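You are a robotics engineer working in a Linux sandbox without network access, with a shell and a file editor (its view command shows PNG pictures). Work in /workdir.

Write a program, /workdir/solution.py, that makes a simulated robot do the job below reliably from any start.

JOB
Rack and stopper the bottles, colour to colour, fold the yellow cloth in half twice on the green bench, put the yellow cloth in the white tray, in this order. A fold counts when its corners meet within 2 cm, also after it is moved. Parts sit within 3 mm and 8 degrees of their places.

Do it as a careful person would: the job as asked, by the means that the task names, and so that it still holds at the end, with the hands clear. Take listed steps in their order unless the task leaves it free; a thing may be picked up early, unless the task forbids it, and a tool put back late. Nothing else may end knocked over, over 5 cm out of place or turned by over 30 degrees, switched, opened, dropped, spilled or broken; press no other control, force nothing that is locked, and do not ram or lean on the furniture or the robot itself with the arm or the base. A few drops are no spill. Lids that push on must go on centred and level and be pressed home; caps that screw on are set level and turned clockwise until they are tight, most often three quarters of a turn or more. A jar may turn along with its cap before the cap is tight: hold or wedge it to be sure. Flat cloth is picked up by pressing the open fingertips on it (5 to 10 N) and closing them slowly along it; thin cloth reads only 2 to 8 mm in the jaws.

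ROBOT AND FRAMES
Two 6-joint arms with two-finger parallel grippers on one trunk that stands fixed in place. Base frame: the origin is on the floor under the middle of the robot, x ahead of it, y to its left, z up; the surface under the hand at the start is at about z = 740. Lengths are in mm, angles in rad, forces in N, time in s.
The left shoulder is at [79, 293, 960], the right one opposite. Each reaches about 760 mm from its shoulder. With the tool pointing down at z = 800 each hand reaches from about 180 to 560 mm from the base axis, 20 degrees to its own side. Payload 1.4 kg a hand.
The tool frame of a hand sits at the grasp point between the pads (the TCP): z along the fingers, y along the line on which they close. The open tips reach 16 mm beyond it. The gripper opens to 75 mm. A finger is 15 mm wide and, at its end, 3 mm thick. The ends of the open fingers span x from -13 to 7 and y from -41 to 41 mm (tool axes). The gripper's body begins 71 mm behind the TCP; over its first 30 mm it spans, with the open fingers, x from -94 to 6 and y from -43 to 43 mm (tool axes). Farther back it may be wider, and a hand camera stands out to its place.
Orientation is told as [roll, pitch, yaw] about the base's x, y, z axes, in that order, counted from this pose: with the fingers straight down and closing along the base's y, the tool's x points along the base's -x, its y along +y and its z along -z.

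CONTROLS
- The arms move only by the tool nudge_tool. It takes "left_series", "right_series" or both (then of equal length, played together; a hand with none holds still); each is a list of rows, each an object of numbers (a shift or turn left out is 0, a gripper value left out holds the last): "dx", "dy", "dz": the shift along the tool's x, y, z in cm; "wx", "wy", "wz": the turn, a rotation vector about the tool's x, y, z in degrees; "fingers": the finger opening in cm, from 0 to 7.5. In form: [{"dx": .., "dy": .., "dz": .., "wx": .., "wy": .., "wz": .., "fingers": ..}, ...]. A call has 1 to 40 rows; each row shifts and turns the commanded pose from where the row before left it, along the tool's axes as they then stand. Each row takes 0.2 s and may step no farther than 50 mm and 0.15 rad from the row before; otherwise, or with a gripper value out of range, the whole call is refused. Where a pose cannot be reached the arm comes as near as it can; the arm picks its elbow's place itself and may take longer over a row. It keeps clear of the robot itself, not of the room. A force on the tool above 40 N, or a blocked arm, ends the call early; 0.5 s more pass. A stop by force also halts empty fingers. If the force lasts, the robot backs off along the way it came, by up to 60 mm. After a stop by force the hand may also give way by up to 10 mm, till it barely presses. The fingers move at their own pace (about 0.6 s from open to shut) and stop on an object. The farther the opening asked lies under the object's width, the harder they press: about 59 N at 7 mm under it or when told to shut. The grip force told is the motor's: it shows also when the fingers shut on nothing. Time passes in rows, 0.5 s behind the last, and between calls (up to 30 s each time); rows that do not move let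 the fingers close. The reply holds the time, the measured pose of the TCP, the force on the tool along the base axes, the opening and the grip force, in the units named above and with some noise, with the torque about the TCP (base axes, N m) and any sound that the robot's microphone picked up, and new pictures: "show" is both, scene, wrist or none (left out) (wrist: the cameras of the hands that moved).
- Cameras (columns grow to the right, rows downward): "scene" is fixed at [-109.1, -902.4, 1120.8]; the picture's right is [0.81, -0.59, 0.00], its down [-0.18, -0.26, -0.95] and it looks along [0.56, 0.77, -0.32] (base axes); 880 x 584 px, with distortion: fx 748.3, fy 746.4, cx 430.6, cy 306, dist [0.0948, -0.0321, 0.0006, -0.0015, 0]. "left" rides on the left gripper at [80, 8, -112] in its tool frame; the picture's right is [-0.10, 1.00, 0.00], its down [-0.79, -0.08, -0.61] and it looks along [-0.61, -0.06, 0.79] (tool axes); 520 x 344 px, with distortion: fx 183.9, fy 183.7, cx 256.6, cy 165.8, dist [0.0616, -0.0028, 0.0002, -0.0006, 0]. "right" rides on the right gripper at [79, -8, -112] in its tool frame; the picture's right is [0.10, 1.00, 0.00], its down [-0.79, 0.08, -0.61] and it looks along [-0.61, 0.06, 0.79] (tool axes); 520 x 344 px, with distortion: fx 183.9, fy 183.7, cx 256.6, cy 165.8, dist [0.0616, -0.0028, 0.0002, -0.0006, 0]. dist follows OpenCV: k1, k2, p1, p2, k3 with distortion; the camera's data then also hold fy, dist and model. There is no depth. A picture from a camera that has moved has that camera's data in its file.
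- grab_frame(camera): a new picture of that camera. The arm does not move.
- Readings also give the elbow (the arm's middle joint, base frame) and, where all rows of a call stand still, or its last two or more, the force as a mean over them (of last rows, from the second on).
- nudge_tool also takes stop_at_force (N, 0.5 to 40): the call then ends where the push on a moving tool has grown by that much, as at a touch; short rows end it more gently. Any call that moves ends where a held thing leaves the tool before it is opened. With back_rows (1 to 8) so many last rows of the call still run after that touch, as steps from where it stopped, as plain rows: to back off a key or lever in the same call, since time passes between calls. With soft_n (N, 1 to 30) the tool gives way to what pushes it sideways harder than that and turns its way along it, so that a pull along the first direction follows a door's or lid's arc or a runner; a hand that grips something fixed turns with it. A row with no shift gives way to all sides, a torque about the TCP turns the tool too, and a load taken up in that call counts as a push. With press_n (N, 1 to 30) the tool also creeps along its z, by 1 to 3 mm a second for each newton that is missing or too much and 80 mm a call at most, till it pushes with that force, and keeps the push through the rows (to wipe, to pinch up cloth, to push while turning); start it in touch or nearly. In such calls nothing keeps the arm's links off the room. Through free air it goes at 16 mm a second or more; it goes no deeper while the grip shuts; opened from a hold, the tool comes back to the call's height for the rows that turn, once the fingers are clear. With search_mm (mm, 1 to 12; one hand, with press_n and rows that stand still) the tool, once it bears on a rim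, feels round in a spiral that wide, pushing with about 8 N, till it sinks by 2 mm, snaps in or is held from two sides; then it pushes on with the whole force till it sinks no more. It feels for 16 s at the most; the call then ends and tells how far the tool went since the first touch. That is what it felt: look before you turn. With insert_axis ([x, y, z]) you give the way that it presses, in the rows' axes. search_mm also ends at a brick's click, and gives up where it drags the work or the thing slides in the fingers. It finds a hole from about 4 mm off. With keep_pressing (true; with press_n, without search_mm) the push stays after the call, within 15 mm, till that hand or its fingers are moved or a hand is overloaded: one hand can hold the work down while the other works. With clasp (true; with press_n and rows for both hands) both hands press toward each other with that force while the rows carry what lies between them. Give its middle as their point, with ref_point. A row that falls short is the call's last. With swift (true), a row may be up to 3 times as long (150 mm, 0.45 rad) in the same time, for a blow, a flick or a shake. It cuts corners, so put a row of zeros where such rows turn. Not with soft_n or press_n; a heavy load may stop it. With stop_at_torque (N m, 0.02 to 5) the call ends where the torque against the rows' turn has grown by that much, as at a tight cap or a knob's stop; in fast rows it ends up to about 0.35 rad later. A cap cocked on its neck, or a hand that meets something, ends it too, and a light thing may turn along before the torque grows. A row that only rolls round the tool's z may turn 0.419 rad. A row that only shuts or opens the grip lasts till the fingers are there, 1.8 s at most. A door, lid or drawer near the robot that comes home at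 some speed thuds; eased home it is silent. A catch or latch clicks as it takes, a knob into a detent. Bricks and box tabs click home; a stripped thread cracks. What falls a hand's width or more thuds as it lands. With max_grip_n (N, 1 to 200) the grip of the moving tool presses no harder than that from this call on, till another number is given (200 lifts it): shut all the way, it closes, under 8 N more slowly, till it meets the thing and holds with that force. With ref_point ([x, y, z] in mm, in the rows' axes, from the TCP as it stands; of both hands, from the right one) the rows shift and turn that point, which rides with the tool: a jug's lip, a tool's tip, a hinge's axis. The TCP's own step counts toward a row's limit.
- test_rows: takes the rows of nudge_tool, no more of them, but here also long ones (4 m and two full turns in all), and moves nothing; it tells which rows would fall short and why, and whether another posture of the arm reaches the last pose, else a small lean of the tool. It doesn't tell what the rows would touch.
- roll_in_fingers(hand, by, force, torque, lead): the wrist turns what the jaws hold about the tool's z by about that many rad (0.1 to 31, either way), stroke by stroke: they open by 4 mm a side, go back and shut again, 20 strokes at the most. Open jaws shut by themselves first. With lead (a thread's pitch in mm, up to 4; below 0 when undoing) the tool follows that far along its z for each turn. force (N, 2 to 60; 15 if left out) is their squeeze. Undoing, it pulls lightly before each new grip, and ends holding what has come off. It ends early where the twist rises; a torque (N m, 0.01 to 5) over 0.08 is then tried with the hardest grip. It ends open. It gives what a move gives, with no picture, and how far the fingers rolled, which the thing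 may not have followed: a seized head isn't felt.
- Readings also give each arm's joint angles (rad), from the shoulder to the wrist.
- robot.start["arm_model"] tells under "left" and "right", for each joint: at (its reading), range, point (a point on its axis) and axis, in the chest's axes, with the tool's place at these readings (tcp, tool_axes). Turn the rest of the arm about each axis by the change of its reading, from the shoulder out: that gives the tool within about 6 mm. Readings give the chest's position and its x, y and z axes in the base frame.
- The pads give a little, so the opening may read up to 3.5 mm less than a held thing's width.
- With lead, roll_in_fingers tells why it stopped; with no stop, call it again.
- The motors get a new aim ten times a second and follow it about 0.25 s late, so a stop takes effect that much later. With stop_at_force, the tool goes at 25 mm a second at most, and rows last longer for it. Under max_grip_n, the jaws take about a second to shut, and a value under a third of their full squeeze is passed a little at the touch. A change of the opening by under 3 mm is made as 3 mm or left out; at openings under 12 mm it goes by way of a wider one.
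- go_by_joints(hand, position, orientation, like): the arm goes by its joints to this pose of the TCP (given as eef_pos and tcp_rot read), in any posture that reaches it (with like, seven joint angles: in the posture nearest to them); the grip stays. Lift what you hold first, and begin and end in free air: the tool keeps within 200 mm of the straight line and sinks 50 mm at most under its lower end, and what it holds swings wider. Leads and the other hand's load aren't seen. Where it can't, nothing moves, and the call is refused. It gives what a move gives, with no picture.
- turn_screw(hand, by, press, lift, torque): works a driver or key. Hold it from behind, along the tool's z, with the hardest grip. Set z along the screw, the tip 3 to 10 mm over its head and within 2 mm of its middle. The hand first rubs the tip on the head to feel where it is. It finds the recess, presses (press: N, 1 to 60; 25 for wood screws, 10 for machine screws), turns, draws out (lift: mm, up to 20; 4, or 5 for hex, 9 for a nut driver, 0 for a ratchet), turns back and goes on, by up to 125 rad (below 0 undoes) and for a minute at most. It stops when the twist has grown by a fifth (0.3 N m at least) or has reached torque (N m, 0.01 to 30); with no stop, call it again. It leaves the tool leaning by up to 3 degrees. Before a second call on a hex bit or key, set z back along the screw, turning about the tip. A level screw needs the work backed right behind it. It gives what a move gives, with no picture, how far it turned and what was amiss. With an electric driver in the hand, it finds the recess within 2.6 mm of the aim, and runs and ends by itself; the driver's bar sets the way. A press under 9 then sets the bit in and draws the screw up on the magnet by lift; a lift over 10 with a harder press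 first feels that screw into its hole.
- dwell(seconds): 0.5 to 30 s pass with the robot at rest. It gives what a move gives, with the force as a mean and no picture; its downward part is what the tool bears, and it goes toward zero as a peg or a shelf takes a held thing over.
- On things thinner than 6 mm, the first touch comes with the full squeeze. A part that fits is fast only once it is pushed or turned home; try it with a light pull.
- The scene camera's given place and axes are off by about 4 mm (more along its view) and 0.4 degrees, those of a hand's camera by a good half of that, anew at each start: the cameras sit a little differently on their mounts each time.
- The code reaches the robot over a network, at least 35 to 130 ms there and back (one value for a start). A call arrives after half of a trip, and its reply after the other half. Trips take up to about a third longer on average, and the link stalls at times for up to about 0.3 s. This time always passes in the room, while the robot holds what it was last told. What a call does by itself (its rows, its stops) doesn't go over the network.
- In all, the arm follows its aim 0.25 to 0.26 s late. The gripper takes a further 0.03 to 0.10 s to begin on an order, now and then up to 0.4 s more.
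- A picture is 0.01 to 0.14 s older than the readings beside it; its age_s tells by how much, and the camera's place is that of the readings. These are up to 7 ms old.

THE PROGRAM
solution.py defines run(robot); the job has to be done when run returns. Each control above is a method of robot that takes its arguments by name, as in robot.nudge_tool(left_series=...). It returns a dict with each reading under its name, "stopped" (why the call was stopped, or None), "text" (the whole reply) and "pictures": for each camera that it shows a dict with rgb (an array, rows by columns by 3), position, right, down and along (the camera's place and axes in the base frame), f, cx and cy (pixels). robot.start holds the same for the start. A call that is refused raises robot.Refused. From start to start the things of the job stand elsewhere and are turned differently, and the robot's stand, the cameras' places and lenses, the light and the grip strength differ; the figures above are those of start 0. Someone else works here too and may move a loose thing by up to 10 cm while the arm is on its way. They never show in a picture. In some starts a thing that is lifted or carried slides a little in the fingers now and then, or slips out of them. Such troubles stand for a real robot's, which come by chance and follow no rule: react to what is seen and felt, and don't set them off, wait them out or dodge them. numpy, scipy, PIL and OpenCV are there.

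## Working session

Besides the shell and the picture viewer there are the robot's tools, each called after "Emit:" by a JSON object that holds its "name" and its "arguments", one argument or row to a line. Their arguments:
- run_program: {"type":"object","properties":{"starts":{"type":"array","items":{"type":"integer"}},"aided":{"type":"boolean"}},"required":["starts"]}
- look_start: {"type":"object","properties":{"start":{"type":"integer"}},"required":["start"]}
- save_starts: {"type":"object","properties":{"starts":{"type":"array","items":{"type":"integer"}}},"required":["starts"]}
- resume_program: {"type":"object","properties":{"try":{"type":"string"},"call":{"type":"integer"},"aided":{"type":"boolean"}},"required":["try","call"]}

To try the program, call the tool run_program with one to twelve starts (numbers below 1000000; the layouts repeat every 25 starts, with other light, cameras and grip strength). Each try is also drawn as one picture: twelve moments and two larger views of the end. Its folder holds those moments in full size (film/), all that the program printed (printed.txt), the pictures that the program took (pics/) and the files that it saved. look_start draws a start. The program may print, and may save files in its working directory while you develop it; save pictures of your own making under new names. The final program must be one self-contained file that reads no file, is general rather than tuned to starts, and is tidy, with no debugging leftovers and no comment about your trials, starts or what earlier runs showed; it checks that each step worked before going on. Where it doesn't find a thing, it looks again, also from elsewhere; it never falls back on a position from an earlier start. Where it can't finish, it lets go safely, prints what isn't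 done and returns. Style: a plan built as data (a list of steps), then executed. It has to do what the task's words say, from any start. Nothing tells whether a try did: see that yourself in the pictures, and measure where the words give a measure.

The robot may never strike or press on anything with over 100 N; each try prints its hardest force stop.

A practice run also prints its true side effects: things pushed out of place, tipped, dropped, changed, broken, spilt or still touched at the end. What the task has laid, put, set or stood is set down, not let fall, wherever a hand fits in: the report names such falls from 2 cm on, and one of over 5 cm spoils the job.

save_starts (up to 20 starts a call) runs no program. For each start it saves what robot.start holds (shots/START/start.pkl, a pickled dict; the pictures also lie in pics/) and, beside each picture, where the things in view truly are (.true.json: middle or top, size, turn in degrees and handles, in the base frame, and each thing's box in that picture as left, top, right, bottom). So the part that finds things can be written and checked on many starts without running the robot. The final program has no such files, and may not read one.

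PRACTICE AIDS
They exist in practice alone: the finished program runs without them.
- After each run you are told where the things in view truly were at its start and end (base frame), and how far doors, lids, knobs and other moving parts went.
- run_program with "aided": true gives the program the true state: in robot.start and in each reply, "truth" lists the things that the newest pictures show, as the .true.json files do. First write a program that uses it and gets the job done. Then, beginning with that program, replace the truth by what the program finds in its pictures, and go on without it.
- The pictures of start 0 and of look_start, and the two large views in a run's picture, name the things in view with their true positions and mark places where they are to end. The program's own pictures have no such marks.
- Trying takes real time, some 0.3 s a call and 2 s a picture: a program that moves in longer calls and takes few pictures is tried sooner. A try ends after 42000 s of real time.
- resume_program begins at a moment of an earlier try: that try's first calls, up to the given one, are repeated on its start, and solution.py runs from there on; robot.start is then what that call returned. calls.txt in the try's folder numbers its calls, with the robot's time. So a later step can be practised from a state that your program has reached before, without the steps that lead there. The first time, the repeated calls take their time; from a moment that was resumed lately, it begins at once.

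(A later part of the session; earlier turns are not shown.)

```bash
cd /workdir/dev; cat m5_bottles.py hooks.py x_cloth.py e3.py e5b.py e7.py; cat p.sh sh.py raw.py ed.py
```

```text
# ---------------------------------------------------------------- bottles and stoppers

CAMERA_PLACE, CAMERA_RADIUS = np.array([80.0, 0.0, -112.0]), 24.0
PAD = np.array([0.0, 0.0, 9.0])


def survey(cell, wanted):
    """Look over the bench from one place after another until the wanted things are found."""
    arm, world = cell.left, cell.world
    stations = [(400, 260), (460, 200), (460, 340), (390, 400), (390, 120), (470, 130), (330, 200), (430, 30)]
    cell.rise(arm, BENCH + 170)
    for thing in wanted:
        thing.sightings = 0
    for x, y in stations:
        cell.move(arm, pose([x, y, BENCH + 185], aim(22, arm.heading_to([x, y]))), fingers=75)
        cell.look(arm)
        if all(thing.sightings >= 2 for thing in wanted):
            return
    if not all(thing.known for thing in wanted):
        raise Trouble("cannot find the " + ", ".join(thing.name for thing in wanted if not thing.known))


def clearance(world, tool, width, spared):
    """How far the camera, its stalk and the fingers stay from the standing things."""
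    balls = [(CAMERA_PLACE, CAMERA_RADIUS), ((45, 0, -112), 12), ((10, 0, -100), 12)]
    for side in (-1, 1):
        balls += [((0, side * (width / 2 + 2), 10), 6), ((-8, side * (width / 2 + 4), -12), 12),
                  ((-8, side * (width / 2 + 10), -42), 15), ((-35, side * (width / 2 + 5), -45), 15)]
    centres, radii = apply(tool, [ball[0] for ball in balls]), np.array([ball[1] for ball in balls])
    least = 100.0
    for thing in world.things.values():
        if thing.known and not thing.held and thing not in spared:
            for radius, top in thing.SOLIDS[thing.kind]:
                across = np.linalg.norm((centres - thing.foot)[:, :2], axis=1) - radius
                above = centres[:, 2] - thing.foot[2] - top
                least = min(least, np.min(np.hypot(np.maximum(across, 0), np.maximum(above, 0)) - radii))
    return least


def best_hold(cell, arm, thing, height, opening):
    """Tool axes to take a standing thing at this height: in reach, clear of the rest, and steep."""
    spot, choices = thing.foot + UP * height, []
    for swing in (0, -15, 15, -30, 30, -45, 45, -60, 60):
        for tilt in range(5, 50, 5):
            axes = aim(tilt, arm.heading_to(spot) + swing)
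            tool = pose(spot - axes @ PAD, axes)
            free = clearance(cell.world, tool, opening, [thing])
            cost = tilt + 0.2 * abs(swing) + 3 * max(0, 14 - free)
            choices.append((cost, tool))
    for _, tool in sorted(choices, key=lambda choice: choice[0]):
        if min(arm.room(tool), arm.room(shifted(tool, UP * 75))) > 12:
            return tool[:3, :3]
    raise Trouble(f"the {thing.name} is out of reach")


HOLDS = {"bottle": dict(height=29.0, opening=66.0, width=2 * BOTTLE_RADIUS, force=25),
         "stopper": dict(height=23.0, opening=40.0, width=2 * HEAD_RADIUS, force=25)}


def pick(cell, thing):
    """Take a standing bottle or stopper between the pads."""
    arm, world, hold = cell.left, cell.world, HOLDS[thing.kind]

    def grasp(rise=0.0):
        return pose(thing.foot + UP * (hold["height"] + rise) - axes @ PAD, axes)

    for _ in range(5):
        axes, aimed = best_hold(cell, arm, thing, hold["height"], hold["opening"]), thing.foot
        cell.rise(arm, BENCH + 140)
        back = unit(axes[:, 0] * [1, 1, 0]) * 25
        cell.move(arm, shifted(grasp(), back + UP * (BENCH + 140 - grasp()[2, 3])), fingers=hold["opening"])
        cell.look(arm)
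        if not thing.seen:
            survey(cell, [thing])
        elif np.linalg.norm(thing.foot - aimed) < 8:
            aimed = thing.foot
            cell.move(arm, grasp(55 if thing.kind == "bottle" else 35), step=20)
            cell.look(arm)
            if thing.seen and np.linalg.norm(thing.foot - aimed) < 4:
                break
    else:
        raise Trouble(f"cannot get over the {thing.name}")
    cell.move(arm, grasp(8), grasp(2), step=12)
    cell.look(arm)
    cell.settle(arm, grasp(), PAD)
    cell.grip([arm], 0, rows=5, max_grip_n=hold["force"])
    if abs(arm.width - hold["width"] + 1) > 4:
        raise Trouble(f"the fingers read {arm.width:.0f} mm on the {thing.name}")
    frame = inverse(arm.pose) @ thing.frame
    frame[1, 3] -= apply(frame, UP * hold["height"])[1]
    arm.load, thing.held = Load(thing, frame), True
    cell.look(arm)


def holding(arm):
    return arm.load is not None and abs(arm.width - HOLDS[arm.load.thing.kind]["width"] + 1) < 4


def upright_at(arm, foot, heading):
    """The tool's pose that puts the held thing upright with its foot here."""
    axis = arm.load.frame[:3, 2]
    axes = aim(np.degrees(np.arctan2(-axis[0], -axis[2])), heading)
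    axes = turn(np.cross(axes @ axis, UP)) @ axes
    return pose(foot - axes @ arm.load.frame[:3, 3], axes)


def held_foot(arm):
    return apply(arm.pose, arm.load.frame[:3, 3])


def mouth_of(seat):
    return seat.foot + UP * (RING_TOP if seat.kind == "ring" else BOTTLE_TOP)


def line_up(cell, arm, seat, heading, above, tolerance):
    """Bring the held thing over the mouth of its seat, by sight."""
    for _ in range(4):
        cell.look(arm)
        if not holding(arm):
            raise Trouble(f"the {arm.load.thing.name} slipped out")
        miss = mouth_of(seat) + UP * above - held_foot(arm)
        if np.linalg.norm(miss * [1, 1, 0.3]) < tolerance:
            return
        goal = upright_at(arm, mouth_of(seat) + UP * above, heading)
        if np.linalg.norm(miss) > 4:
            cell.move(arm, goal, step=8)
        cell.settle(arm, goal, arm.load.frame[:3, 3], 0.7 * tolerance)


def seat(cell, thing, place):
    """Carry the held thing to its ring or bottle and lower it in."""
    arm = cell.left
    depth = RING_TOP - RING_FLOOR if thing.kind == "bottle" else HEAD_LOW
    heading = arm.heading_to(place.foot)
    carry = BENCH + (58 if thing.kind == "bottle" else 112)
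    cell.move(arm, shifted(arm.pose, UP * 16), step=6)
    cell.move(arm, shifted(arm.pose, UP * (carry - held_foot(arm)[2])), step=20)
    over = np.r_[place.foot[:2], carry]
    cell.move(arm, upright_at(arm, over + unit((thing.foot - over) * [1, 0, 0]) * 55, heading),
              upright_at(arm, over, heading), step=22)
    line_up(cell, arm, place, heading, carry - mouth_of(place)[2], 3)
    for _ in range(5):
        line_up(cell, arm, place, heading, 5, 0.8)
        cell.move(arm, shifted(arm.pose, UP * (mouth_of(place)[2] - 7 - held_foot(arm)[2])), step=3, free=False)
        if held_foot(arm)[2] < mouth_of(place)[2] - 3.5:
            break
        cell.look(arm)
        cell.move(arm, shifted(arm.pose, UP * 6), step=4)
    else:
        raise Trouble(f"the {thing.name} does not go in")
    cell.move(arm, shifted(arm.pose, UP * (mouth_of(place)[2] - depth - 10 - held_foot(arm)[2])), step=4, free=False)
    cell.look(arm)
    cell.move(arm, arm.pose, free=False)
    cell.grip([arm], HOLDS[thing.kind]["width"] + 16, rows=3)
    arm.load, thing.held, thing.seat, place.guest = None, False, place, thing
    cell.world.put(thing, mouth_of(place) - UP * depth, 1.0, 0.3)
    cell.move(arm, shifted(arm.pose, UP * 10), step=5)
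    cell.look(arm)
    cell.rise(arm, BENCH + 150, step=20)


# ---- development only
import pickle, time, copy, sys, traceback, json
np.set_printoptions(suppress=True, linewidth=220, precision=1)
LOG = []; T0 = time.time()
def _caller():
    f = sys._getframe(2); names = []
    while f and len(names) < 5:
        n = f.f_code.co_name
        if n not in ('send', 'glide', '_send', '<listcomp>', 'run', 'main', '_observe') and not n.startswith('_'): names.append('%s:%d' % (n, f.f_lineno) if names else n)
        if n == 'run': break
        f = f.f_back
    return '<'.join(names[:3])
TRUE = {}; VERBOSE = [True]
def truth_list(r):
    t = r.get('truth') or []
    if isinstance(t, dict): t = [x for v in t.values() for x in (v if isinstance(v, list) else [v])]
    return [x for x in t if isinstance(x, dict) and 'name' in x]
def true_corners():
    t = TRUE['cloth']; return np.array(t['own_corners'], float)
def snap(cell, *arms):
    cell.send({arm: [{}] for arm in arms}, show='both'); freeze(cell)
_send0 = Cell.send
NCALL = [0]
def _send(self, rows, **o):
    NCALL[0] += 1
    try: ok = _send0(self, rows, **o)
    except Trouble:
        print('#%d TROUBLE' % NCALL[0], [a.pose[:3, 3] for a in rows], [l for l in self.reply['text'].split('\n') if 'reach' in l]); raise
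    r = self.reply
    s = '#%d %.0fs %s' % (NCALL[0], r['time'], _caller())
    for a in rows:
        z = a.pose[:3, 2]
        s += ' %s%s t%.0f w%.1f F%s' % (a.side[0].upper(), a.pose[:3, 3], np.degrees(np.arccos(-z[2])), a.width, a.force.round())
        if a.load: s += ' foot%s' % held_foot(a)
    if r['stopped']: s += ' STOPPED ' + str(r['stopped'])
    extra = [l for l in r['text'].split('\n') if not l.startswith(('left_', 'right_', 'time', 'chest', 'left joints', 'right joints'))]
    print(s, ' | '.join(extra)[:300])
    for t in truth_list(r):
        if t['name'] == 'yellow cloth':
            TRUE['cloth'] = t
            key = 'own_corners'
            line_ = '   CLOTH %s %s' % (np.array(t[key]).round().astype(int).tolist(), {k: v for k, v in t.items() if k not in (key, 'name', 'box', 'boxes', 'seen in')} if VERBOSE[0] else '')
            if line_ != TRUE.get('last'): print(line_[:600])
            TRUE['last'] = line_; VERBOSE[0] = False; break
    LOG.append(('send', NCALL[0], {k: v for k, v in r.items() if k != 'pictures'}, {a.side: (a.pose, a.command) for a in self.arms.values()}, r.get('pictures', {}) if o.get('show') == 'both' else {}))
    return ok
Cell.send = _send
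_observe0 = World.observe
def _plain(o):
    return dict(state=o.state.copy(), cover=o.cover.copy(), mounted=[a.side for a in o.mounted], last={a.side: v for a, v in o.last.items()},
        things={n: {k: (v.name if isinstance(v, Thing) else copy.deepcopy(v)) for k, v in vars(t).items() if k != 'place'} for n, t in o.things.items()},
        arms={s: dict(q=a.q, read=a.read, width=a.width, load=a.load and (a.load.thing.name, a.load.frame.copy(), a.load.cover.copy())) for s, a in o.arms.items()})
def _observe(self, arm, picture, *a, **k):
    LOG.append(('look', NCALL[0], arm.side, picture, _plain(self), a))
    before = arm.pose; v = _observe0(self, arm, picture, *a, **k); g = gap(before, arm.pose)
    print('   seen', ''.join('X' if t.seen else '.' for t in self.things.values()), 'corr', g[:3], np.degrees(g[3:]),
          ('load %s%s %s ax %s' % (arm.load.seen, ' SLID' * arm.load.slid, arm.load.frame[:3, 3], np.degrees((arm.pose @ arm.load.frame)[:2, 2]))) if arm.load else '')
    return v
World.observe = _observe
FROZEN = {}
def freeze(cell):
    d = _plain(cell.world)
    d['armvars'] = {s: copy.deepcopy({k: v for k, v in vars(a).items() if k not in ('error', 'load')}) for s, a in cell.arms.items()}
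    d['true'] = dict(TRUE); d['n'] = NCALL[0]
    FROZEN[NCALL[0]] = d
def thaw(robot):
    import base64, zlib
    p, start = pickle.loads(zlib.decompress(base64.b64decode(SNAPSHOT)))
    class R0: pass
    r0 = R0(); r0.start = start; cell = Cell(r0); cell.robot = robot; cell.reply = robot.start; W = cell.world; arms = cell.arms
    W.state[:] = p['state']; W.cover = p['cover'].copy(); W.mounted = {arms[s] for s in p['mounted']}; W.last = {arms[s]: v for s, v in p['last'].items()}
    for n, d in p['things'].items():
        for k, v in d.items(): setattr(W[n], k, W[v] if k in ('seat', 'guest') and v else v)
    for s, a in arms.items():
        vars(a).update(p['armvars'][s]); d = p['arms'][s]
        if d['load']: a.load = Load(W[d['load'][0]], d['load'][1].copy()); a.load.cover = d['load'][2].copy()
    TRUE.update(p['true']); NCALL[0] = p['n']; LOG[0] = ('start', 0, start)
    return cell
for _name in ('glide', 'grip', 'look', 'settle'):
    def _wrap(f):
        def _g(self, *a, **k):
            freeze(self); r = f(self, *a, **k); freeze(self); return r
        return _g
    setattr(Cell, _name, _wrap(getattr(Cell, _name)))
def run(robot):
    LOG.append(('start', 0, robot.start))
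    try: main(robot)
    except Exception: traceback.print_exc(file=sys.stdout)
    finally:
        pickle.dump(LOG, open('log.pkl', 'wb')); pickle.dump(FROZEN, open('frozen.pkl', 'wb')); print('real time %.0f' % (time.time() - T0))
        print('\n' * 3000)
TIP = np.array([2, 0, 16.0]); TILT = [10]
def tip_pose(xy, h, heading, tilt=None):
    tilt = TILT[0] if tilt is None else tilt
    axes = aim(tilt, heading); return pose(np.r_[xy[:2], BENCH + h] - axes @ TIP, axes)
def tips(arms): print('tips', [apply(a.pose, TIP) for a in arms])
def press(cell, spots, force, opening, h=2):
    cell.move_both({a: tip_pose(xy, 40, hd) for a, (xy, hd) in spots.items()}, fingers=opening)
    cell.move_both({a: tip_pose(xy, h + 8, hd) for a, (xy, hd) in spots.items()}, step=10)
    cell.move_both({a: tip_pose(xy, h - 1, hd) for a, (xy, hd) in spots.items()}, step=4, free=False)
    for a in spots: a.push_wanted = force
    cell.send({a: a.rows_to([a.q] * 4, [a.lead] * 4) for a in spots}); tips(spots)
def unpress(cell, arms, h):
    for a in arms: a.push_wanted = 0
    cell.send({a: a.rows_to([a.q] * 3, [a.lead] * 3) for a in arms})
    cell.move_both({a: shifted(a.pose, UP * h) for a in arms}, step=10)
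def pinch(cell, spots, opening, force=7, h=2):
    press(cell, spots, force, opening, h)
    cell.send({a: [{'fingers': float(w) / 10} for w in list(np.arange(opening - 5, 5, -5)) + [0]] + [{}] * 2 for a in spots}, max_grip_n=200, show='both')
    tips(spots)
def lay(cell, arms, way, length, h_end=8, base=0):
    """from hanging at height length+15"""
    paths = {}
    for a in arms:
        p0 = a.pose; z0 = apply(p0, TIP)[2] - BENCH - base
        p1 = shifted(p0, way * 35 + UP * (length - 10 - z0)); p2 = shifted(p1, way * 1.05 * (length - 10 - h_end) + UP * (h_end - length + 10))
        paths[a] = line(p0, p1, rows=6) + line(p1, p2, rows=22)
    cell.glide(paths)
def calibrate(cell):
    W = cell.world; L, R = cell.left, cell.right
    cell.park(L, R)
    survey(cell, [t for t in W.things.values() if t.kind != 'tray'])
    yc = W['blue ring'].place[1] - 320
    ALL = ('ring', 'bottle', 'stopper', 'tray')
    cell.move(L, pose([230, 440, BENCH + 200], aim(10, 20)))
    for x, y, z, t, h in [(420, yc - 330, 220, 10, 0), (480, yc - 260, 170, 15, -40), (400, yc - 380, 150, 0, 40), (360, yc + 20, 200, 20, 45)]:
        cell.move(R, pose([x, y, BENCH + z], aim(t, h))); cell.look(R, ALL); print(W['white tray'].place)
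    cell.park(L, R)
def mism():
    C = true_corners(); return 'pairs R %s L %s' % (C[1] - C[0], C[2] - C[3])
def via(cell, arms, pts, step=10, show=None):
    """pts: (x shift vector, tip height) relative to the present xy"""
    paths = {}
    for a in arms:
        p = a.pose; p0 = p; z0 = apply(p0, TIP)[2] - BENCH; paths[a] = []; last = np.array([0, 0, z0])
        for d, h in pts:
            now = np.r_[d, h]; n = max(2, int(np.ceil(np.linalg.norm(now - last) / step)))
            paths[a] += [shifted(p0, last + (now - last) * (k + 1) / n - [0, 0, z0]) for k in range(n)]; last = now
    cell.glide(paths, **({'show': show} if show else {})); freeze(cell)
def main(robot):
    cell = Cell(robot); W = cell.world
    cell.park(cell.left, cell.right)
    survey(cell, [t for t in W.things.values() if t.kind != 'tray'])
    for kind, to in (('bottle', 'ring'), ('stopper', 'bottle')):
        for c in COLOURS:
            print('=====', c, kind, W[c + ' ' + kind].place, W[c + ' ' + to].place)
            pick(cell, W[c + ' ' + kind]); seat(cell, W[c + ' ' + kind], W[c + ' ' + to])
def main(robot):
    cell = Cell(robot); W = cell.world; L, R = cell.left, cell.right
    calibrate(cell)
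    snap(cell, L, R); C = true_corners()
    print('===== drag')
    spots = {L: (C[3, :2] + [18, -32], -60), R: (C[0, :2] + [18, 32], 60)}
    cell.move_both({a: tip_pose(xy, 150, hd) for a, (xy, hd) in spots.items()})
    press(cell, spots, 4, 20)
    cell.move_both({a: tip_pose(xy + [-115, 0], 1, hd) for a, (xy, hd) in spots.items()}, step=12, free=False); tips(spots)
    unpress(cell, spots, 60); snap(cell, L, R); C = true_corners()
    print('===== fold 1')
    ml, mr = (C[3] + C[2])[:2] / 2, (C[0] + C[1])[:2] / 2; u = unit(ml - mr); b = bearing(u)
    spots = {L: (ml - 27 * u, b - 180), R: (mr + 27 * u, b)}
    cell.move_both({a: tip_pose(xy, 100, hd) for a, (xy, hd) in spots.items()}); snap(cell, L, R)
    pinch(cell, spots, 30)
    unpress(cell, spots, 30); snap(cell, L, R)
    cell.move_both({a: tip_pose(xy, 170, hd) for a, (xy, hd) in spots.items()}, step=12); snap(cell, L, R)
    cell.move_both({a: tip_pose(xy + [40, 0], 170, hd) for a, (xy, hd) in spots.items()}, step=12); snap(cell, L, R)
    lay(cell, spots, np.array([-1., 0, 0]), 145); snap(cell, L, R)
    cell.grip(spots, 24); snap(cell, L, R)
    cell.move_both({a: shifted(a.pose, UP * 120) for a in spots}, step=12); snap(cell, L, R)
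    cell.park(L, R); snap(cell, L, R)
def main(robot):
    cell = thaw(robot); L, R = cell.left, cell.right; A = [L, R]
    def at(x, h): via(cell, A, [([x - (L.pose[0, 3] + R.pose[0, 3]) / 2, 0], h)], 16)
    for name, x0, pts in [
        ('+x 1.2', 270, [(20, 140), (170, 10)]),
        ('-x 1.7', 490, [(-20, 140), (-220, 10)]),
        ('+x 1.7', 270, [(20, 140), (220, 10)]),
        ('-x low first', 490, [(-10, 140), (-60, 95), (-140, 95), (-220, 10)]),
        ('-x shallow first', 490, [(-10, 135), (-110, 105), (-220, 10)])]:
        print('=====', name)
        at((L.pose[0, 3] + R.pose[0, 3]) / 2, 160); at(x0, 160); snap(cell, L, R); print('HANG', mism())
        via(cell, A, [([d, 0], h) for d, h in pts], 9, 'both'); print('RESULT', name, mism())
#!/bin/bash
# print the log of the last (or given) run
d=$(ls -d /workdir/runs/${1:-}* | tail -1); grep -v '^$' $d/printed.txt | cut -c1-${2:-200}
from dbg import *
import argparse
p=argparse.ArgumentParser(); p.add_argument('calls',type=int,nargs='+'); p.add_argument('-r'); p.add_argument('-z',type=float,default=1.25); p.add_argument('-c',type=int,default=2); p.add_argument('-k',type=int,nargs=4)
a=p.parse_args(); show(glob.glob('/workdir/runs/%s*'%a.r)[0] if a.r else lastrun(),a.calls,a.c,a.z,a.k)
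from dbg import *
import argparse
p=argparse.ArgumentParser(); p.add_argument('calls',type=int,nargs='+'); p.add_argument('-r'); p.add_argument('-z',type=float,default=1); p.add_argument('-c',type=int,default=3); p.add_argument('-k',type=int,nargs=4); p.add_argument('-m',default='left')
a=p.parse_args(); run=glob.glob('/workdir/runs/%s*'%a.r)[0] if a.r else lastrun()
L=pickle.load(open(run+'/log.pkl','rb')); ims=[]
for n in a.calls:
  for m in a.m.split(','):
    for e in L:
        pic=e[4].get(m) if e[0]=='send' else e[3] if e[0]=='look' and e[2]==m else None
        if e[1]==n and pic is not None:
            I=np.array(pic['rgb'])
            if a.k: I=I[a.k[1]:a.k[3],a.k[0]:a.k[2]]
            I=cv2.resize(I,None,fx=a.z,fy=a.z,interpolation=cv2.INTER_CUBIC); cv2.putText(I,'%d %s'%(n,m[0]),(4,18),0,.6,(255,0,0),2); ims.append(I); break
sheet(ims,a.c)
def sub(f,a,b,n=1):
    s=open(f).read(); assert s.count(a)>=1,(f,a); open(f,'w').write(s.replace(a,b) if n==0 else s.replace(a,b,n))
def between(f,a,b,new):
    s=open(f).read(); i=s.index(a); j=s.index(b,i+1) if b else len(s); open(f,'w').write(s[:i]+new+s[j:])
```

View /workdir/start0/pics/000_scene.png

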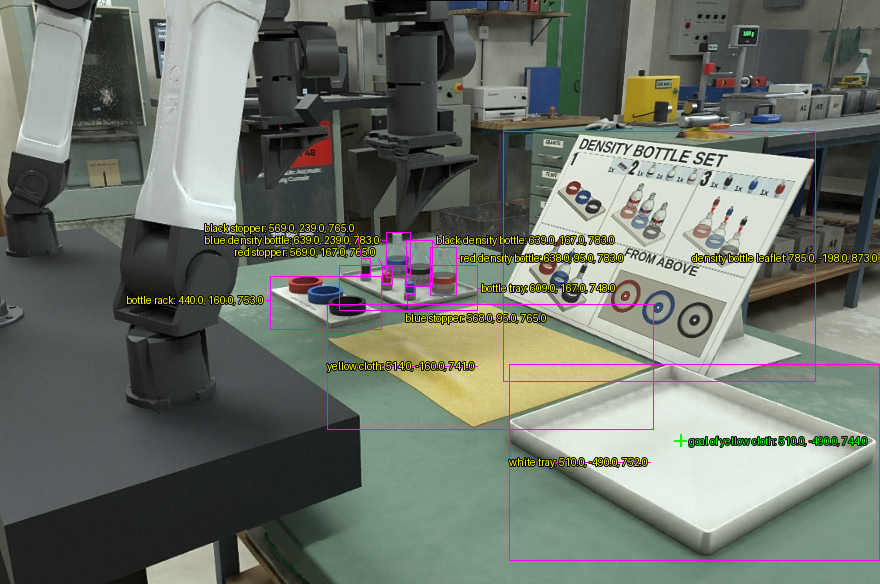

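```bash
cd /workdir; ls runs; ls runs/014_start5 runs/014_start5/film; cat shots/0/pics/*scene*.true.json | python3 -c "
import json,sys
d=json.load(sys.stdin)
for t in (d if isinstance(d,list) else d.get('things',d)): print(t)
" | cut -c1-700; dev/p.sh 014 230 | tail -50
```

```text
002_start5
003_start5
004_start5
005_start5
006_start5
007_start5
008_start5
009_start5
010_start5
011_start5
012_start5
013_start5
014_start5
015_start5
016_start5
runs/014_start5:
calls.txt
film
film.png
frozen.pkl
log.pkl
pics
printed.txt
solution.py

runs/014_start5/film:
00_0s.png
01_12s.png
02_23s.png
03_34s.png
04_45s.png
05_57s.png
06_69s.png
07_77s.png
08_87s.png
09_90s.png
10_100s.png
11_101s.png
{'name': 'bottle rack', 'centre': [440.0, 160.0, 753.0], 'size': [216.0, 90.0, 26.0], 'yaw': -90.0, 'tilt': 0, 'foot_top_z': [740.0, 766.0], 'box': [270, 276, 381, 329]}
{'name': 'red density bottle', 'centre': [638.0, 95.0, 783.0], 'size': [45.0, 45.0, 78.0], 'yaw': -90.0, 'tilt': 0, 'foot_top_z': [744.0, 822.0], 'box': [430, 247, 456, 295]}
{'name': 'red stopper', 'centre': [569.0, 167.0, 765.0], 'size': [17.0, 17.0, 42.0], 'yaw': -90.0, 'tilt': 0, 'foot_top_z': [744.0, 786.0], 'box': [382, 266, 392, 284]}
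{'name': 'blue density bottle', 'centre': [639.0, 239.0, 783.0], 'size': [45.0, 45.0, 78.0], 'yaw': -90.0, 'tilt': 0, 'foot_top_z': [744.0, 822.0], 'box': [386, 232, 410, 277]}
{'name': 'blue stopper', 'centre': [568.0, 95.0, 765.0], 'size': [17.0, 17.0, 42.0], 'yaw': -90.0, 'tilt': 0, 'foot_top_z': [744.0, 786.0], 'box': [405, 275, 415, 294]}
{'name': 'black density bottle', 'centre': [639.0, 167.0, 783.0], 'size': [45.0, 45.0, 78.0], 'yaw': -90.0, 'tilt': 0, 'foot_top_z': [744.0, 822.0], 'box': [406, 240, 432, 286]}
{'name': 'black stopper', 'centre': [569.0, 239.0, 765.0], 'size': [17.0, 17.0, 42.0], 'yaw': -90.0, 'tilt': 0, 'foot_top_z': [744.0, 786.0], 'box': [361, 258, 370, 274]}
{'name': 'yellow cloth', 'centre': [514.0, -160.0, 741.0], 'corners': [[662.0, 10.0, 741.0], [364.0, 6.0, 746.0], [367.0, -326.0, 741.0], [664.0, -329.0, 742.0]], 'top_z': 752.0, 'own_corners': [[367.0, -326.0, 741.0], [664.0, -329.0, 742.0], [662.0, 10.0, 741.0], [364.0, 6.0, 746.0]], 'lies_open': 1.0, 'box': [327, 304, 653, 429]}
{'name': 'green bench', 'top': [520.0, -160.0, 740.0], 'size': [1260.0, 780.0], 'yaw': -90.0}
{'name': 'cloth tray', 'top': [510.0, -490.0, 744.0], 'size': [234.0, 264.0], 'yaw': -90.0}
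{'name': 'bottle tray', 'centre': [609.0, 167.0, 748.0], 'size': [230.0, 150.0, 16.0], 'yaw': -90.0, 'tilt': 0, 'foot_top_z': [740.0, 756.0], 'box': [339, 265, 477, 310]}
{'name': 'white tray', 'centre': [510.0, -490.0, 752.0], 'size': [240.0, 270.0, 25.0], 'yaw': -90.0, 'tilt': 0, 'foot_top_z': [740.0, 765.0], 'box': [509, 364, 879, 560]}
{'name': 'density bottle leaflet', 'centre': [785.0, -198.0, 873.0], 'size': [420.0, 193.0, 265.0], 'yaw': -95.0, 'tilt': 0, 'foot_top_z': [740.0, 1005.0], 'box': [503, 131, 815, 381]}
#20 44s move_both<press:1133 L[380.4 175.1 795.8] t10 w19.7 F[-0. -1.  1.] R[381.8 -96.1 794.9] t10 w20.2 F[-2. -2.  2.] 
#21 46s move_both<press:1134 L[380.6 175.3 766. ] t10 w19.7 F[0. 0. 3.] R[384.5 -95.3 765.7] t10 w20.2 F[1. 1. 1.] 
#22 48s move_both<press:1135 L[380.  175.8 761.6] t10 w19.7 F[ 0. -2.  5.] R[384.5 -93.9 759.2] t10 w20.2 F[1. 0. 5.] 
   CLOTH [[367, -126, 741], [664, -129, 742], [662, 210, 741], [364, 206, 745]] 
#23 49s press L[379.4 175.2 761.1] t10 w19.7 F[0. 0. 9.] R[384.1 -93.7 758.8] t10 w20.2 F[ 1. -1.  7.] 
tips [array([379.7, 174.5, 745. ]), array([384.5, -93. , 742.7])]
#24 52s move_both L[284.2 168.1 763.1] t13 w19.6 F[ 4. -1.  7.] R[278.3 -90.1 760.9] t12 w20.1 F[3. 0. 4.] 
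   CLOTH [[262, -122, 741], [561, -143, 742], [574, 196, 741], [274, 200, 744]] 
tips [array([285.8, 167.1, 747. ]), array([279.2, -89.1, 744.8])]
#25 54s unpress L[286.1 168.9 764.7] t13 w19.7 F[ 4. -1.  1.] R[279.3 -90.2 761.6] t12 w20.2 F[ 2.  1. -0.] 
   CLOTH [[262, -122, 741], [561, -143, 742], [574, 196, 741], [274, 199, 744]] 
#26 56s move_both<unpress:1141 L[287.  168.6 826.1] t13 w19.7 F[ 0.  1. -2.] R[281.5 -89.  822.9] t12 w20.2 F[ 0. -0. -2.] 
   CLOTH [[263, -122, 741], [561, -143, 742], [574, 196, 741], [276, 205, 745]] 
#27 57s snap L[287.1 168.6 826. ] t13 w19.7 F[ 0. -0. -3.] R[281.6 -88.7 823.2] t13 w20.2 F[ 0.  1. -2.] 
===== fold 1
#28 59s move_both L[424.8 172.5 857.1] t10 w19.7 F[0. 0. 0.] R[ 414.  -107.1  856.3] t10 w20.2 F[-6. -3.  0.] 
#29 60s snap L[424.8 172.6 857. ] t10 w19.7 F[-4.  0.  0.] R[ 414.  -107.1  856.5] t10 w20.2 F[-3. -1.  1.] 
#30 62s move_both<press:1133<pinch:1143 L[423.2 173.9 796.4] t10 w29.8 F[-2.  0.  2.] R[ 413.9 -106.1  795.3] t10 w30.3 F[-2.  0.  2.] 
#31 63s move_both<press:1134<pinch:1143 L[423.  173.6 766.7] t10 w29.8 F[ 0. -0.  2.] R[ 412.6 -107.   765.9] t10 w30.3 F[1. 1. 0.] 
#32 65s move_both<press:1135<pinch:1143 L[420.7 174.9 760.9] t10 w29.8 F[-1. -1.  6.] R[ 410.5 -107.5  759. ] t10 w30.3 F[-1. -1.  3.] 
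#33 66s press<pinch:1143 L[419.7 174.5 760. ] t10 w29.8 F[-1.  1.  9.] R[ 409.3 -106.8  757.8] t10 w30.3 F[-2. -1.  9.] 
tips [array([419.4, 173.7, 743.9]), array([ 409.2, -106.1,  741.7])]
#34 69s pinch L[419.8 174.5 760. ] t10 w2.4 F[ 1. -1.  9.] R[ 409.4 -106.9  757.9] t10 w2.0 F[ 0.  0. 10.] 
   CLOTH [[285, -133, 741], [532, -140, 743], [556, 198, 741], [292, 206, 745]] 
tips [array([419.6, 173.7, 743.9]), array([ 409.4, -106.2,  741.8])]
#35 70s unpress L[420.6 174.7 761.6] t10 w2.4 F[-1. -0.  4.] R[ 409.9 -106.7  758.9] t10 w2.0 F[2. 1. 4.] 
#36 72s move_both<unpress:1141 L[420.3 173.7 788.9] t11 w2.4 F[-2.  2. -2.] R[ 411.2 -105.9  788.8] t10 w2.0 F[ 1.  1. -1.] 
   CLOTH [[286, -132, 741], [533, -140, 741], [551, 198, 741], [295, 207, 745]] 
#37 73s snap L[420.5 173.9 789. ] t11 w2.4 F[-0. -0. -2.] R[ 411.3 -106.   788.9] t10 w2.0 F[-1.  1. -1.] 
#38 77s move_both L[422.8 172.4 925. ] t10 w2.4 F[-2.  1. -3.] R[ 414.4 -106.2  925.6] t10 w2.0 F[ 1.  1. -2.] 
   CLOTH [[403, -138, 779], [411, -117, 771], [409, 207, 787], [368, 193, 789]] 
#39 78s snap L[423.4 172.6 925.9] t10 w2.4 F[ 0. -1. -2.] R[ 414.4 -106.1  925.6] t10 w2.0 F[-0.  1. -1.] 
   CLOTH [[401, -137, 779], [410, -117, 771], [405, 206, 788], [372, 194, 789]] 
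#40 79s move_both L[463.2 173.6 926. ] t10 w2.4 F[-5.  1. -1.] R[ 452.3 -106.1  925.6] t10 w2.0 F[-6. -2. -2.] 
   CLOTH [[438, -137, 780], [447, -116, 771], [445, 208, 789], [410, 194, 790]] 
#41 80s snap L[463.3 173.7 926.2] t10 w2.4 F[-5.  1. -1.] R[ 452.8 -105.9  925.7] t10 w2.0 F[-4. -2. -2.] 
   CLOTH [[440, -136, 780], [448, -116, 771], [441, 207, 790], [408, 194, 791]] 
#42 87s lay L[301.7 173.9 767.6] t10 w2.4 F[ 3. -1.  6.] R[ 287.2 -103.8  765.1] t11 w2.0 F[1. 1. 2.] 
   CLOTH [[402, -144, 741], [418, -133, 741], [437, 198, 741], [381, 192, 741]] 
#43 87s snap L[301.6 174.  767.6] t10 w2.4 F[3. 0. 6.] R[ 287.2 -103.8  765.1] t11 w2.0 F[ 0. -0.  2.] 
#44 89s grip L[295.9 175.6 764.6] t9 w24.3 F[-0.  0.  2.] R[ 284.4 -105.7  762.5] t10 w24.0 F[-0. -0.  2.] 
   CLOTH [[403, -143, 741], [419, -132, 741], [438, 198, 741], [381, 192, 741]] 
#45 90s snap L[295.9 175.6 764.6] t9 w24.3 F[1. 0. 2.] R[ 284.5 -105.7  762.5] t10 w24.0 F[ 0. -0.  2.] 
#46 93s move_both L[296.  176.6 885.3] t9 w24.3 F[ 1. -0. -2.] R[ 283.4 -107.   883.2] t10 w24.0 F[ 2.  0. -2.] 
#47 94s snap L[296.  175.9 885.4] t9 w24.3 F[ 0.  0. -2.] R[ 283.4 -106.9  883.3] t10 w24.0 F[ 0.  1. -3.] 
#48 95s move<rise:872<park:832 L[295.2 174.9 910.1] t9 w24.3 F[ 2. -1. -2.] 
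#49 96s move<rise:872<park:832 R[ 282.9 -107.8  910.9] t10 w24.0 F[ 1. -1. -2.] 
#50 100s move_both<park:833 L[307.3 313.9 940.7] t15 w75.0 F[ 0. -1. -2.] R[ 311.  -314.2  940.1] t15 w75.0 F[-4.  1. -2.] 
#51 101s snap L[307.3 313.8 940.8] t15 w75.0 F[ 1. -0. -2.] R[ 311.1 -314.7  939.4] t15 w75.0 F[-3.  0. -2.] 
real time 160
```

```bash
cd /workdir/dev; cat e4.py e6.py e6b.py | cut -c1-220; ./p.sh 016 200 | grep -E "=====|HANG|RESULT"; ./p.sh 015 200 | grep -E "=====|HANG|RESULT"
```

```text
TIP = np.array([0, 0, 16.0])
def tip_pose(xy, h, tilt, heading):
    axes = aim(tilt, heading); return pose(np.r_[xy, BENCH + h] - axes @ TIP, axes)
def pinch_try(cell, arm, xy, tilt, heading, opening, force=7):
    print('===== pinch', xy, tilt, heading, opening)
    cell.move(arm, tip_pose(xy, 60, tilt, heading), fingers=opening); cell.look(arm)
    cell.move(arm, tip_pose(xy, 8, tilt, heading), step=10); snap(cell, arm)
    axis = list(map(float, arm.read[:3, :3].T @ -UP))
    cell.send({arm: [{}] * 10}, press_n=force, max_grip_n=200, show='both')
    print('tip', apply(arm.pose, TIP))
    cell.send({arm: [{'fingers': float(w) / 10} for w in list(np.arange(opening - 4, 3, -4)) + [0]] + [{}] * 2}, press_n=force, show='both')
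    print('tip', apply(arm.pose, TIP), 'cmd-read', gap(arm.read, arm.command)[:3])
    cell.send({arm: [{'dz': -0.5}] * 8}, show='both')
    print('tip', apply(arm.pose, TIP), 'cmd-read', gap(arm.read, arm.command)[:3])
    arm.command = arm.read
    cell.move(arm, tip_pose(xy + [-10 if xy[0] > 500 else 10, -10], 70, tilt, heading), step=10); snap(cell, arm)
    cell.move(arm, tip_pose(xy, 5, tilt, heading), step=10); snap(cell, arm)
    cell.grip([arm], opening); snap(cell, arm)
    cell.move(arm, tip_pose(xy, 60, tilt, heading), step=10); snap(cell, arm)
def main(robot):
    cell = Cell(robot); W = cell.world
    cell.park(cell.left, cell.right)
    survey(cell, [t for t in W.things.values() if t.kind != 'tray'])
    C = true_corners()
    arm = cell.left
    cell.move(arm, tip_pose(C[3, :2] + [20, -28], 150, 0, 0))
    pinch_try(cell, arm, C[3, :2] + [20, -28], 0, 0, 32)
    cell.move(arm, tip_pose(C[2, :2] + [-20, -28], 100, 30, 0))
    pinch_try(cell, arm, C[2, :2] + [-20, -28], 30, 0, 32)
TIP = np.array([0, 0, 16.0])
def tip_pose(xy, h, heading, tilt=0):
    axes = aim(tilt, heading); return pose(np.r_[xy[:2], BENCH + h] - axes @ TIP, axes)
def tips(arms): print('tips', [apply(a.pose, TIP) for a in arms])
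def press(cell, spots, force, opening, h=2):
    cell.move_both({a: tip_pose(xy, 40, hd) for a, (xy, hd) in spots.items()}, fingers=opening)
    cell.move_both({a: tip_pose(xy, h + 8, hd) for a, (xy, hd) in spots.items()}, step=10)
    cell.move_both({a: tip_pose(xy, h - 1, hd) for a, (xy, hd) in spots.items()}, step=4, free=False)
    for a in spots: a.push_wanted = force
    cell.send({a: a.rows_to([a.q] * 4, [a.lead] * 4) for a in spots}); tips(spots)
def unpress(cell, arms, h):
    for a in arms: a.push_wanted = 0
    cell.send({a: a.rows_to([a.q] * 3, [a.lead] * 3) for a in arms})
    cell.move_both({a: shifted(a.pose, UP * h) for a in arms}, step=10)
def pinch(cell, spots, opening, force=7, h=2):
    press(cell, spots, force, opening, h)
    cell.send({a: [{'fingers': float(w) / 10} for w in list(np.arange(opening - 5, 5, -5)) + [0]] + [{}] * 2 for a in spots}, max_grip_n=200, show='both')
    tips(spots)
def lay(cell, arms, way, length, h_end=8, base=0):
    """from hanging at height length+15"""
    paths = {}
    for a in arms:
        p0 = a.pose; z0 = apply(p0, TIP)[2] - BENCH - base
        p1 = shifted(p0, way * 35 + UP * (length - 10 - z0)); p2 = shifted(p1, way * 1.05 * (length - 10 - h_end) + UP * (h_end - length + 10))
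        paths[a] = line(p0, p1, rows=6) + line(p1, p2, rows=22)
    cell.glide(paths)
def calibrate(cell):
    W = cell.world; L, R = cell.left, cell.right
    cell.park(L, R)
    survey(cell, [t for t in W.things.values() if t.kind != 'tray'])
    yc = W['blue ring'].place[1] - 320
    ALL = ('ring', 'bottle', 'stopper', 'tray')
    cell.move(L, pose([400, yc + 40, BENCH + 200], aim(10, -40))); cell.look(L, ALL)
    cell.move(L, pose([230, 440, BENCH + 200], aim(10, 20)))
    for x, y, z, t, h in [(420, yc - 330, 220, 10, 0), (480, yc - 260, 170, 15, -40), (400, yc - 380, 150, 0, 40), (360, yc - 120, 150, 0, 80), (360, yc + 20, 200, 20, 45)]:
        cell.move(R, pose([x, y, BENCH + z], aim(t, h))); cell.look(R, ALL); print(W['white tray'].place)
    cell.park(L, R)
def row_to(a, b):
    s = inverse(a) @ b
    return dict(zip(("dx", "dy", "dz", "wx", "wy", "wz"), map(float, np.r_[s[:3, 3] / 10, np.degrees(turn_of(s[:3, :3]))])))
def main(robot):
    cell = Cell(robot); L, R = cell.left, cell.right
    cell.park(L, R)
    out = []
    def test(goals):
        ser = {}
        for a, gs in goals.items():
            cur = a.command; ser[a.side + '_series'] = []
            for g in gs: ser[a.side + '_series'].append(row_to(cur, g)); cur = g
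        r = robot.test_rows(**ser); return r['text'] if isinstance(r, dict) else str(r)
    print(test({L: [tip_pose([265, 156], 1, -20)], R: [tip_pose([265, -76], 1, 20)]}))
    print('---- single')
    for hd in (0, 45, 90):
        for y in (-400, -300, -200, -100, 0, 60):
            res = []
            for x in (160, 190, 220, 250, 280, 310):
                t = test({R: [tip_pose([330, y], 100, hd), tip_pose([x, y], 5, hd)]}); res.append(t); out.append((hd, y, x, t))
            print(hd, y, [('ok' if 'short' not in t else t[t.find('('):][:50]) for t in res])
    print('---- both')
    for hd in (0, 20, 90):
        for yc in (-160, -60, 40):
            for x in (250, 320, 400):
                res = []
                for d in (170, 150, 130, 115, 100, 80):
                    t = test({L: [tip_pose([x, yc + 200], 100, -hd), tip_pose([x, yc + d], 5, -hd)], R: [tip_pose([x, yc - 200], 100, hd), tip_pose([x, yc - d], 5, hd)]}); res.append(t); out.append((hd, yc, x, d, t))
                print(hd, yc, x, [('ok' if 'short' not in t else 'other' if 'other arm' in t else 'X') for t in res])
    pickle.dump(out, open('tests.pkl', 'wb'))
def row_to(a, b):
    s = inverse(a) @ b
    return dict(zip(("dx", "dy", "dz", "wx", "wy", "wz"), map(float, np.r_[s[:3, 3] / 10, np.degrees(turn_of(s[:3, :3]))])))
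def main(robot):
    import re
    cell = Cell(robot); L, R = cell.left, cell.right
    cell.park(L, R)
    def limit(x, yc, hd, tilt):
        ser = {}
        for a, sg in ((L, 1), (R, -1)):
            gs = [tip_pose([x, yc + sg * 200], 100, -sg * hd, tilt)] + [tip_pose([x, yc + sg * d], 5, -sg * hd, tilt) for d in range(200, 50, -5)]
            cur = a.command; ser[a.side + '_series'] = []
            for g in gs: ser[a.side + '_series'].append(row_to(cur, g)); cur = g
        t = robot.test_rows(**ser)['text']
        if 'every row' in t: return 'ok'
        m = min((int(n), w) for n, w in re.findall(r'\(row (\d+): ([^;]*)', t))
        return '%d%s' % (200 - 5 * (m[0] - 2), 'o' if 'other' in m[1] else 'b' if 'body' in m[1] else '?')
    for hd in (0, 30, 45, 60, 75, 90, 105):
        for tilt in (-6, 0, 6, 15):
            print(hd, tilt, [[limit(x, yc, hd, tilt) for yc in (-160, -60, 40)] for x in (270, 390)])
===== +x 1.2
HANG pairs R [ 7. 20. -9.] L [40. 14. -1.]
RESULT +x 1.2 pairs R [16. 20. -1.] L [ 6.  4. -6.]
===== -x 1.7
HANG pairs R [15. 30.  0.] L [22. 14.  0.]
RESULT -x 1.7 pairs R [ 7. 18. 12.] L [6. 6. 1.]
===== +x 1.7
HANG pairs R [10. 25.  1.] L [9. 7. 5.]
RESULT +x 1.7 pairs R [17. 19. -2.] L [ 5.  3. -4.]
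===== -x low first
HANG pairs R [16. 20.  2.] L [19. 13.  2.]
RESULT -x low first pairs R [ 5. 16. 13.] L [7. 6. 0.]
===== -x shallow first
HANG pairs R [10. 18.  3.] L [8. 8. 5.]
RESULT -x shallow first pairs R [ 2. 17. 13.] L [3. 6. 1.]
```

```bash
cd /workdir/dev; python3 raw.py 27 34 37 41 -r 014 -m left,right -z 1.0 -c 2
```

```text
(no output)
```

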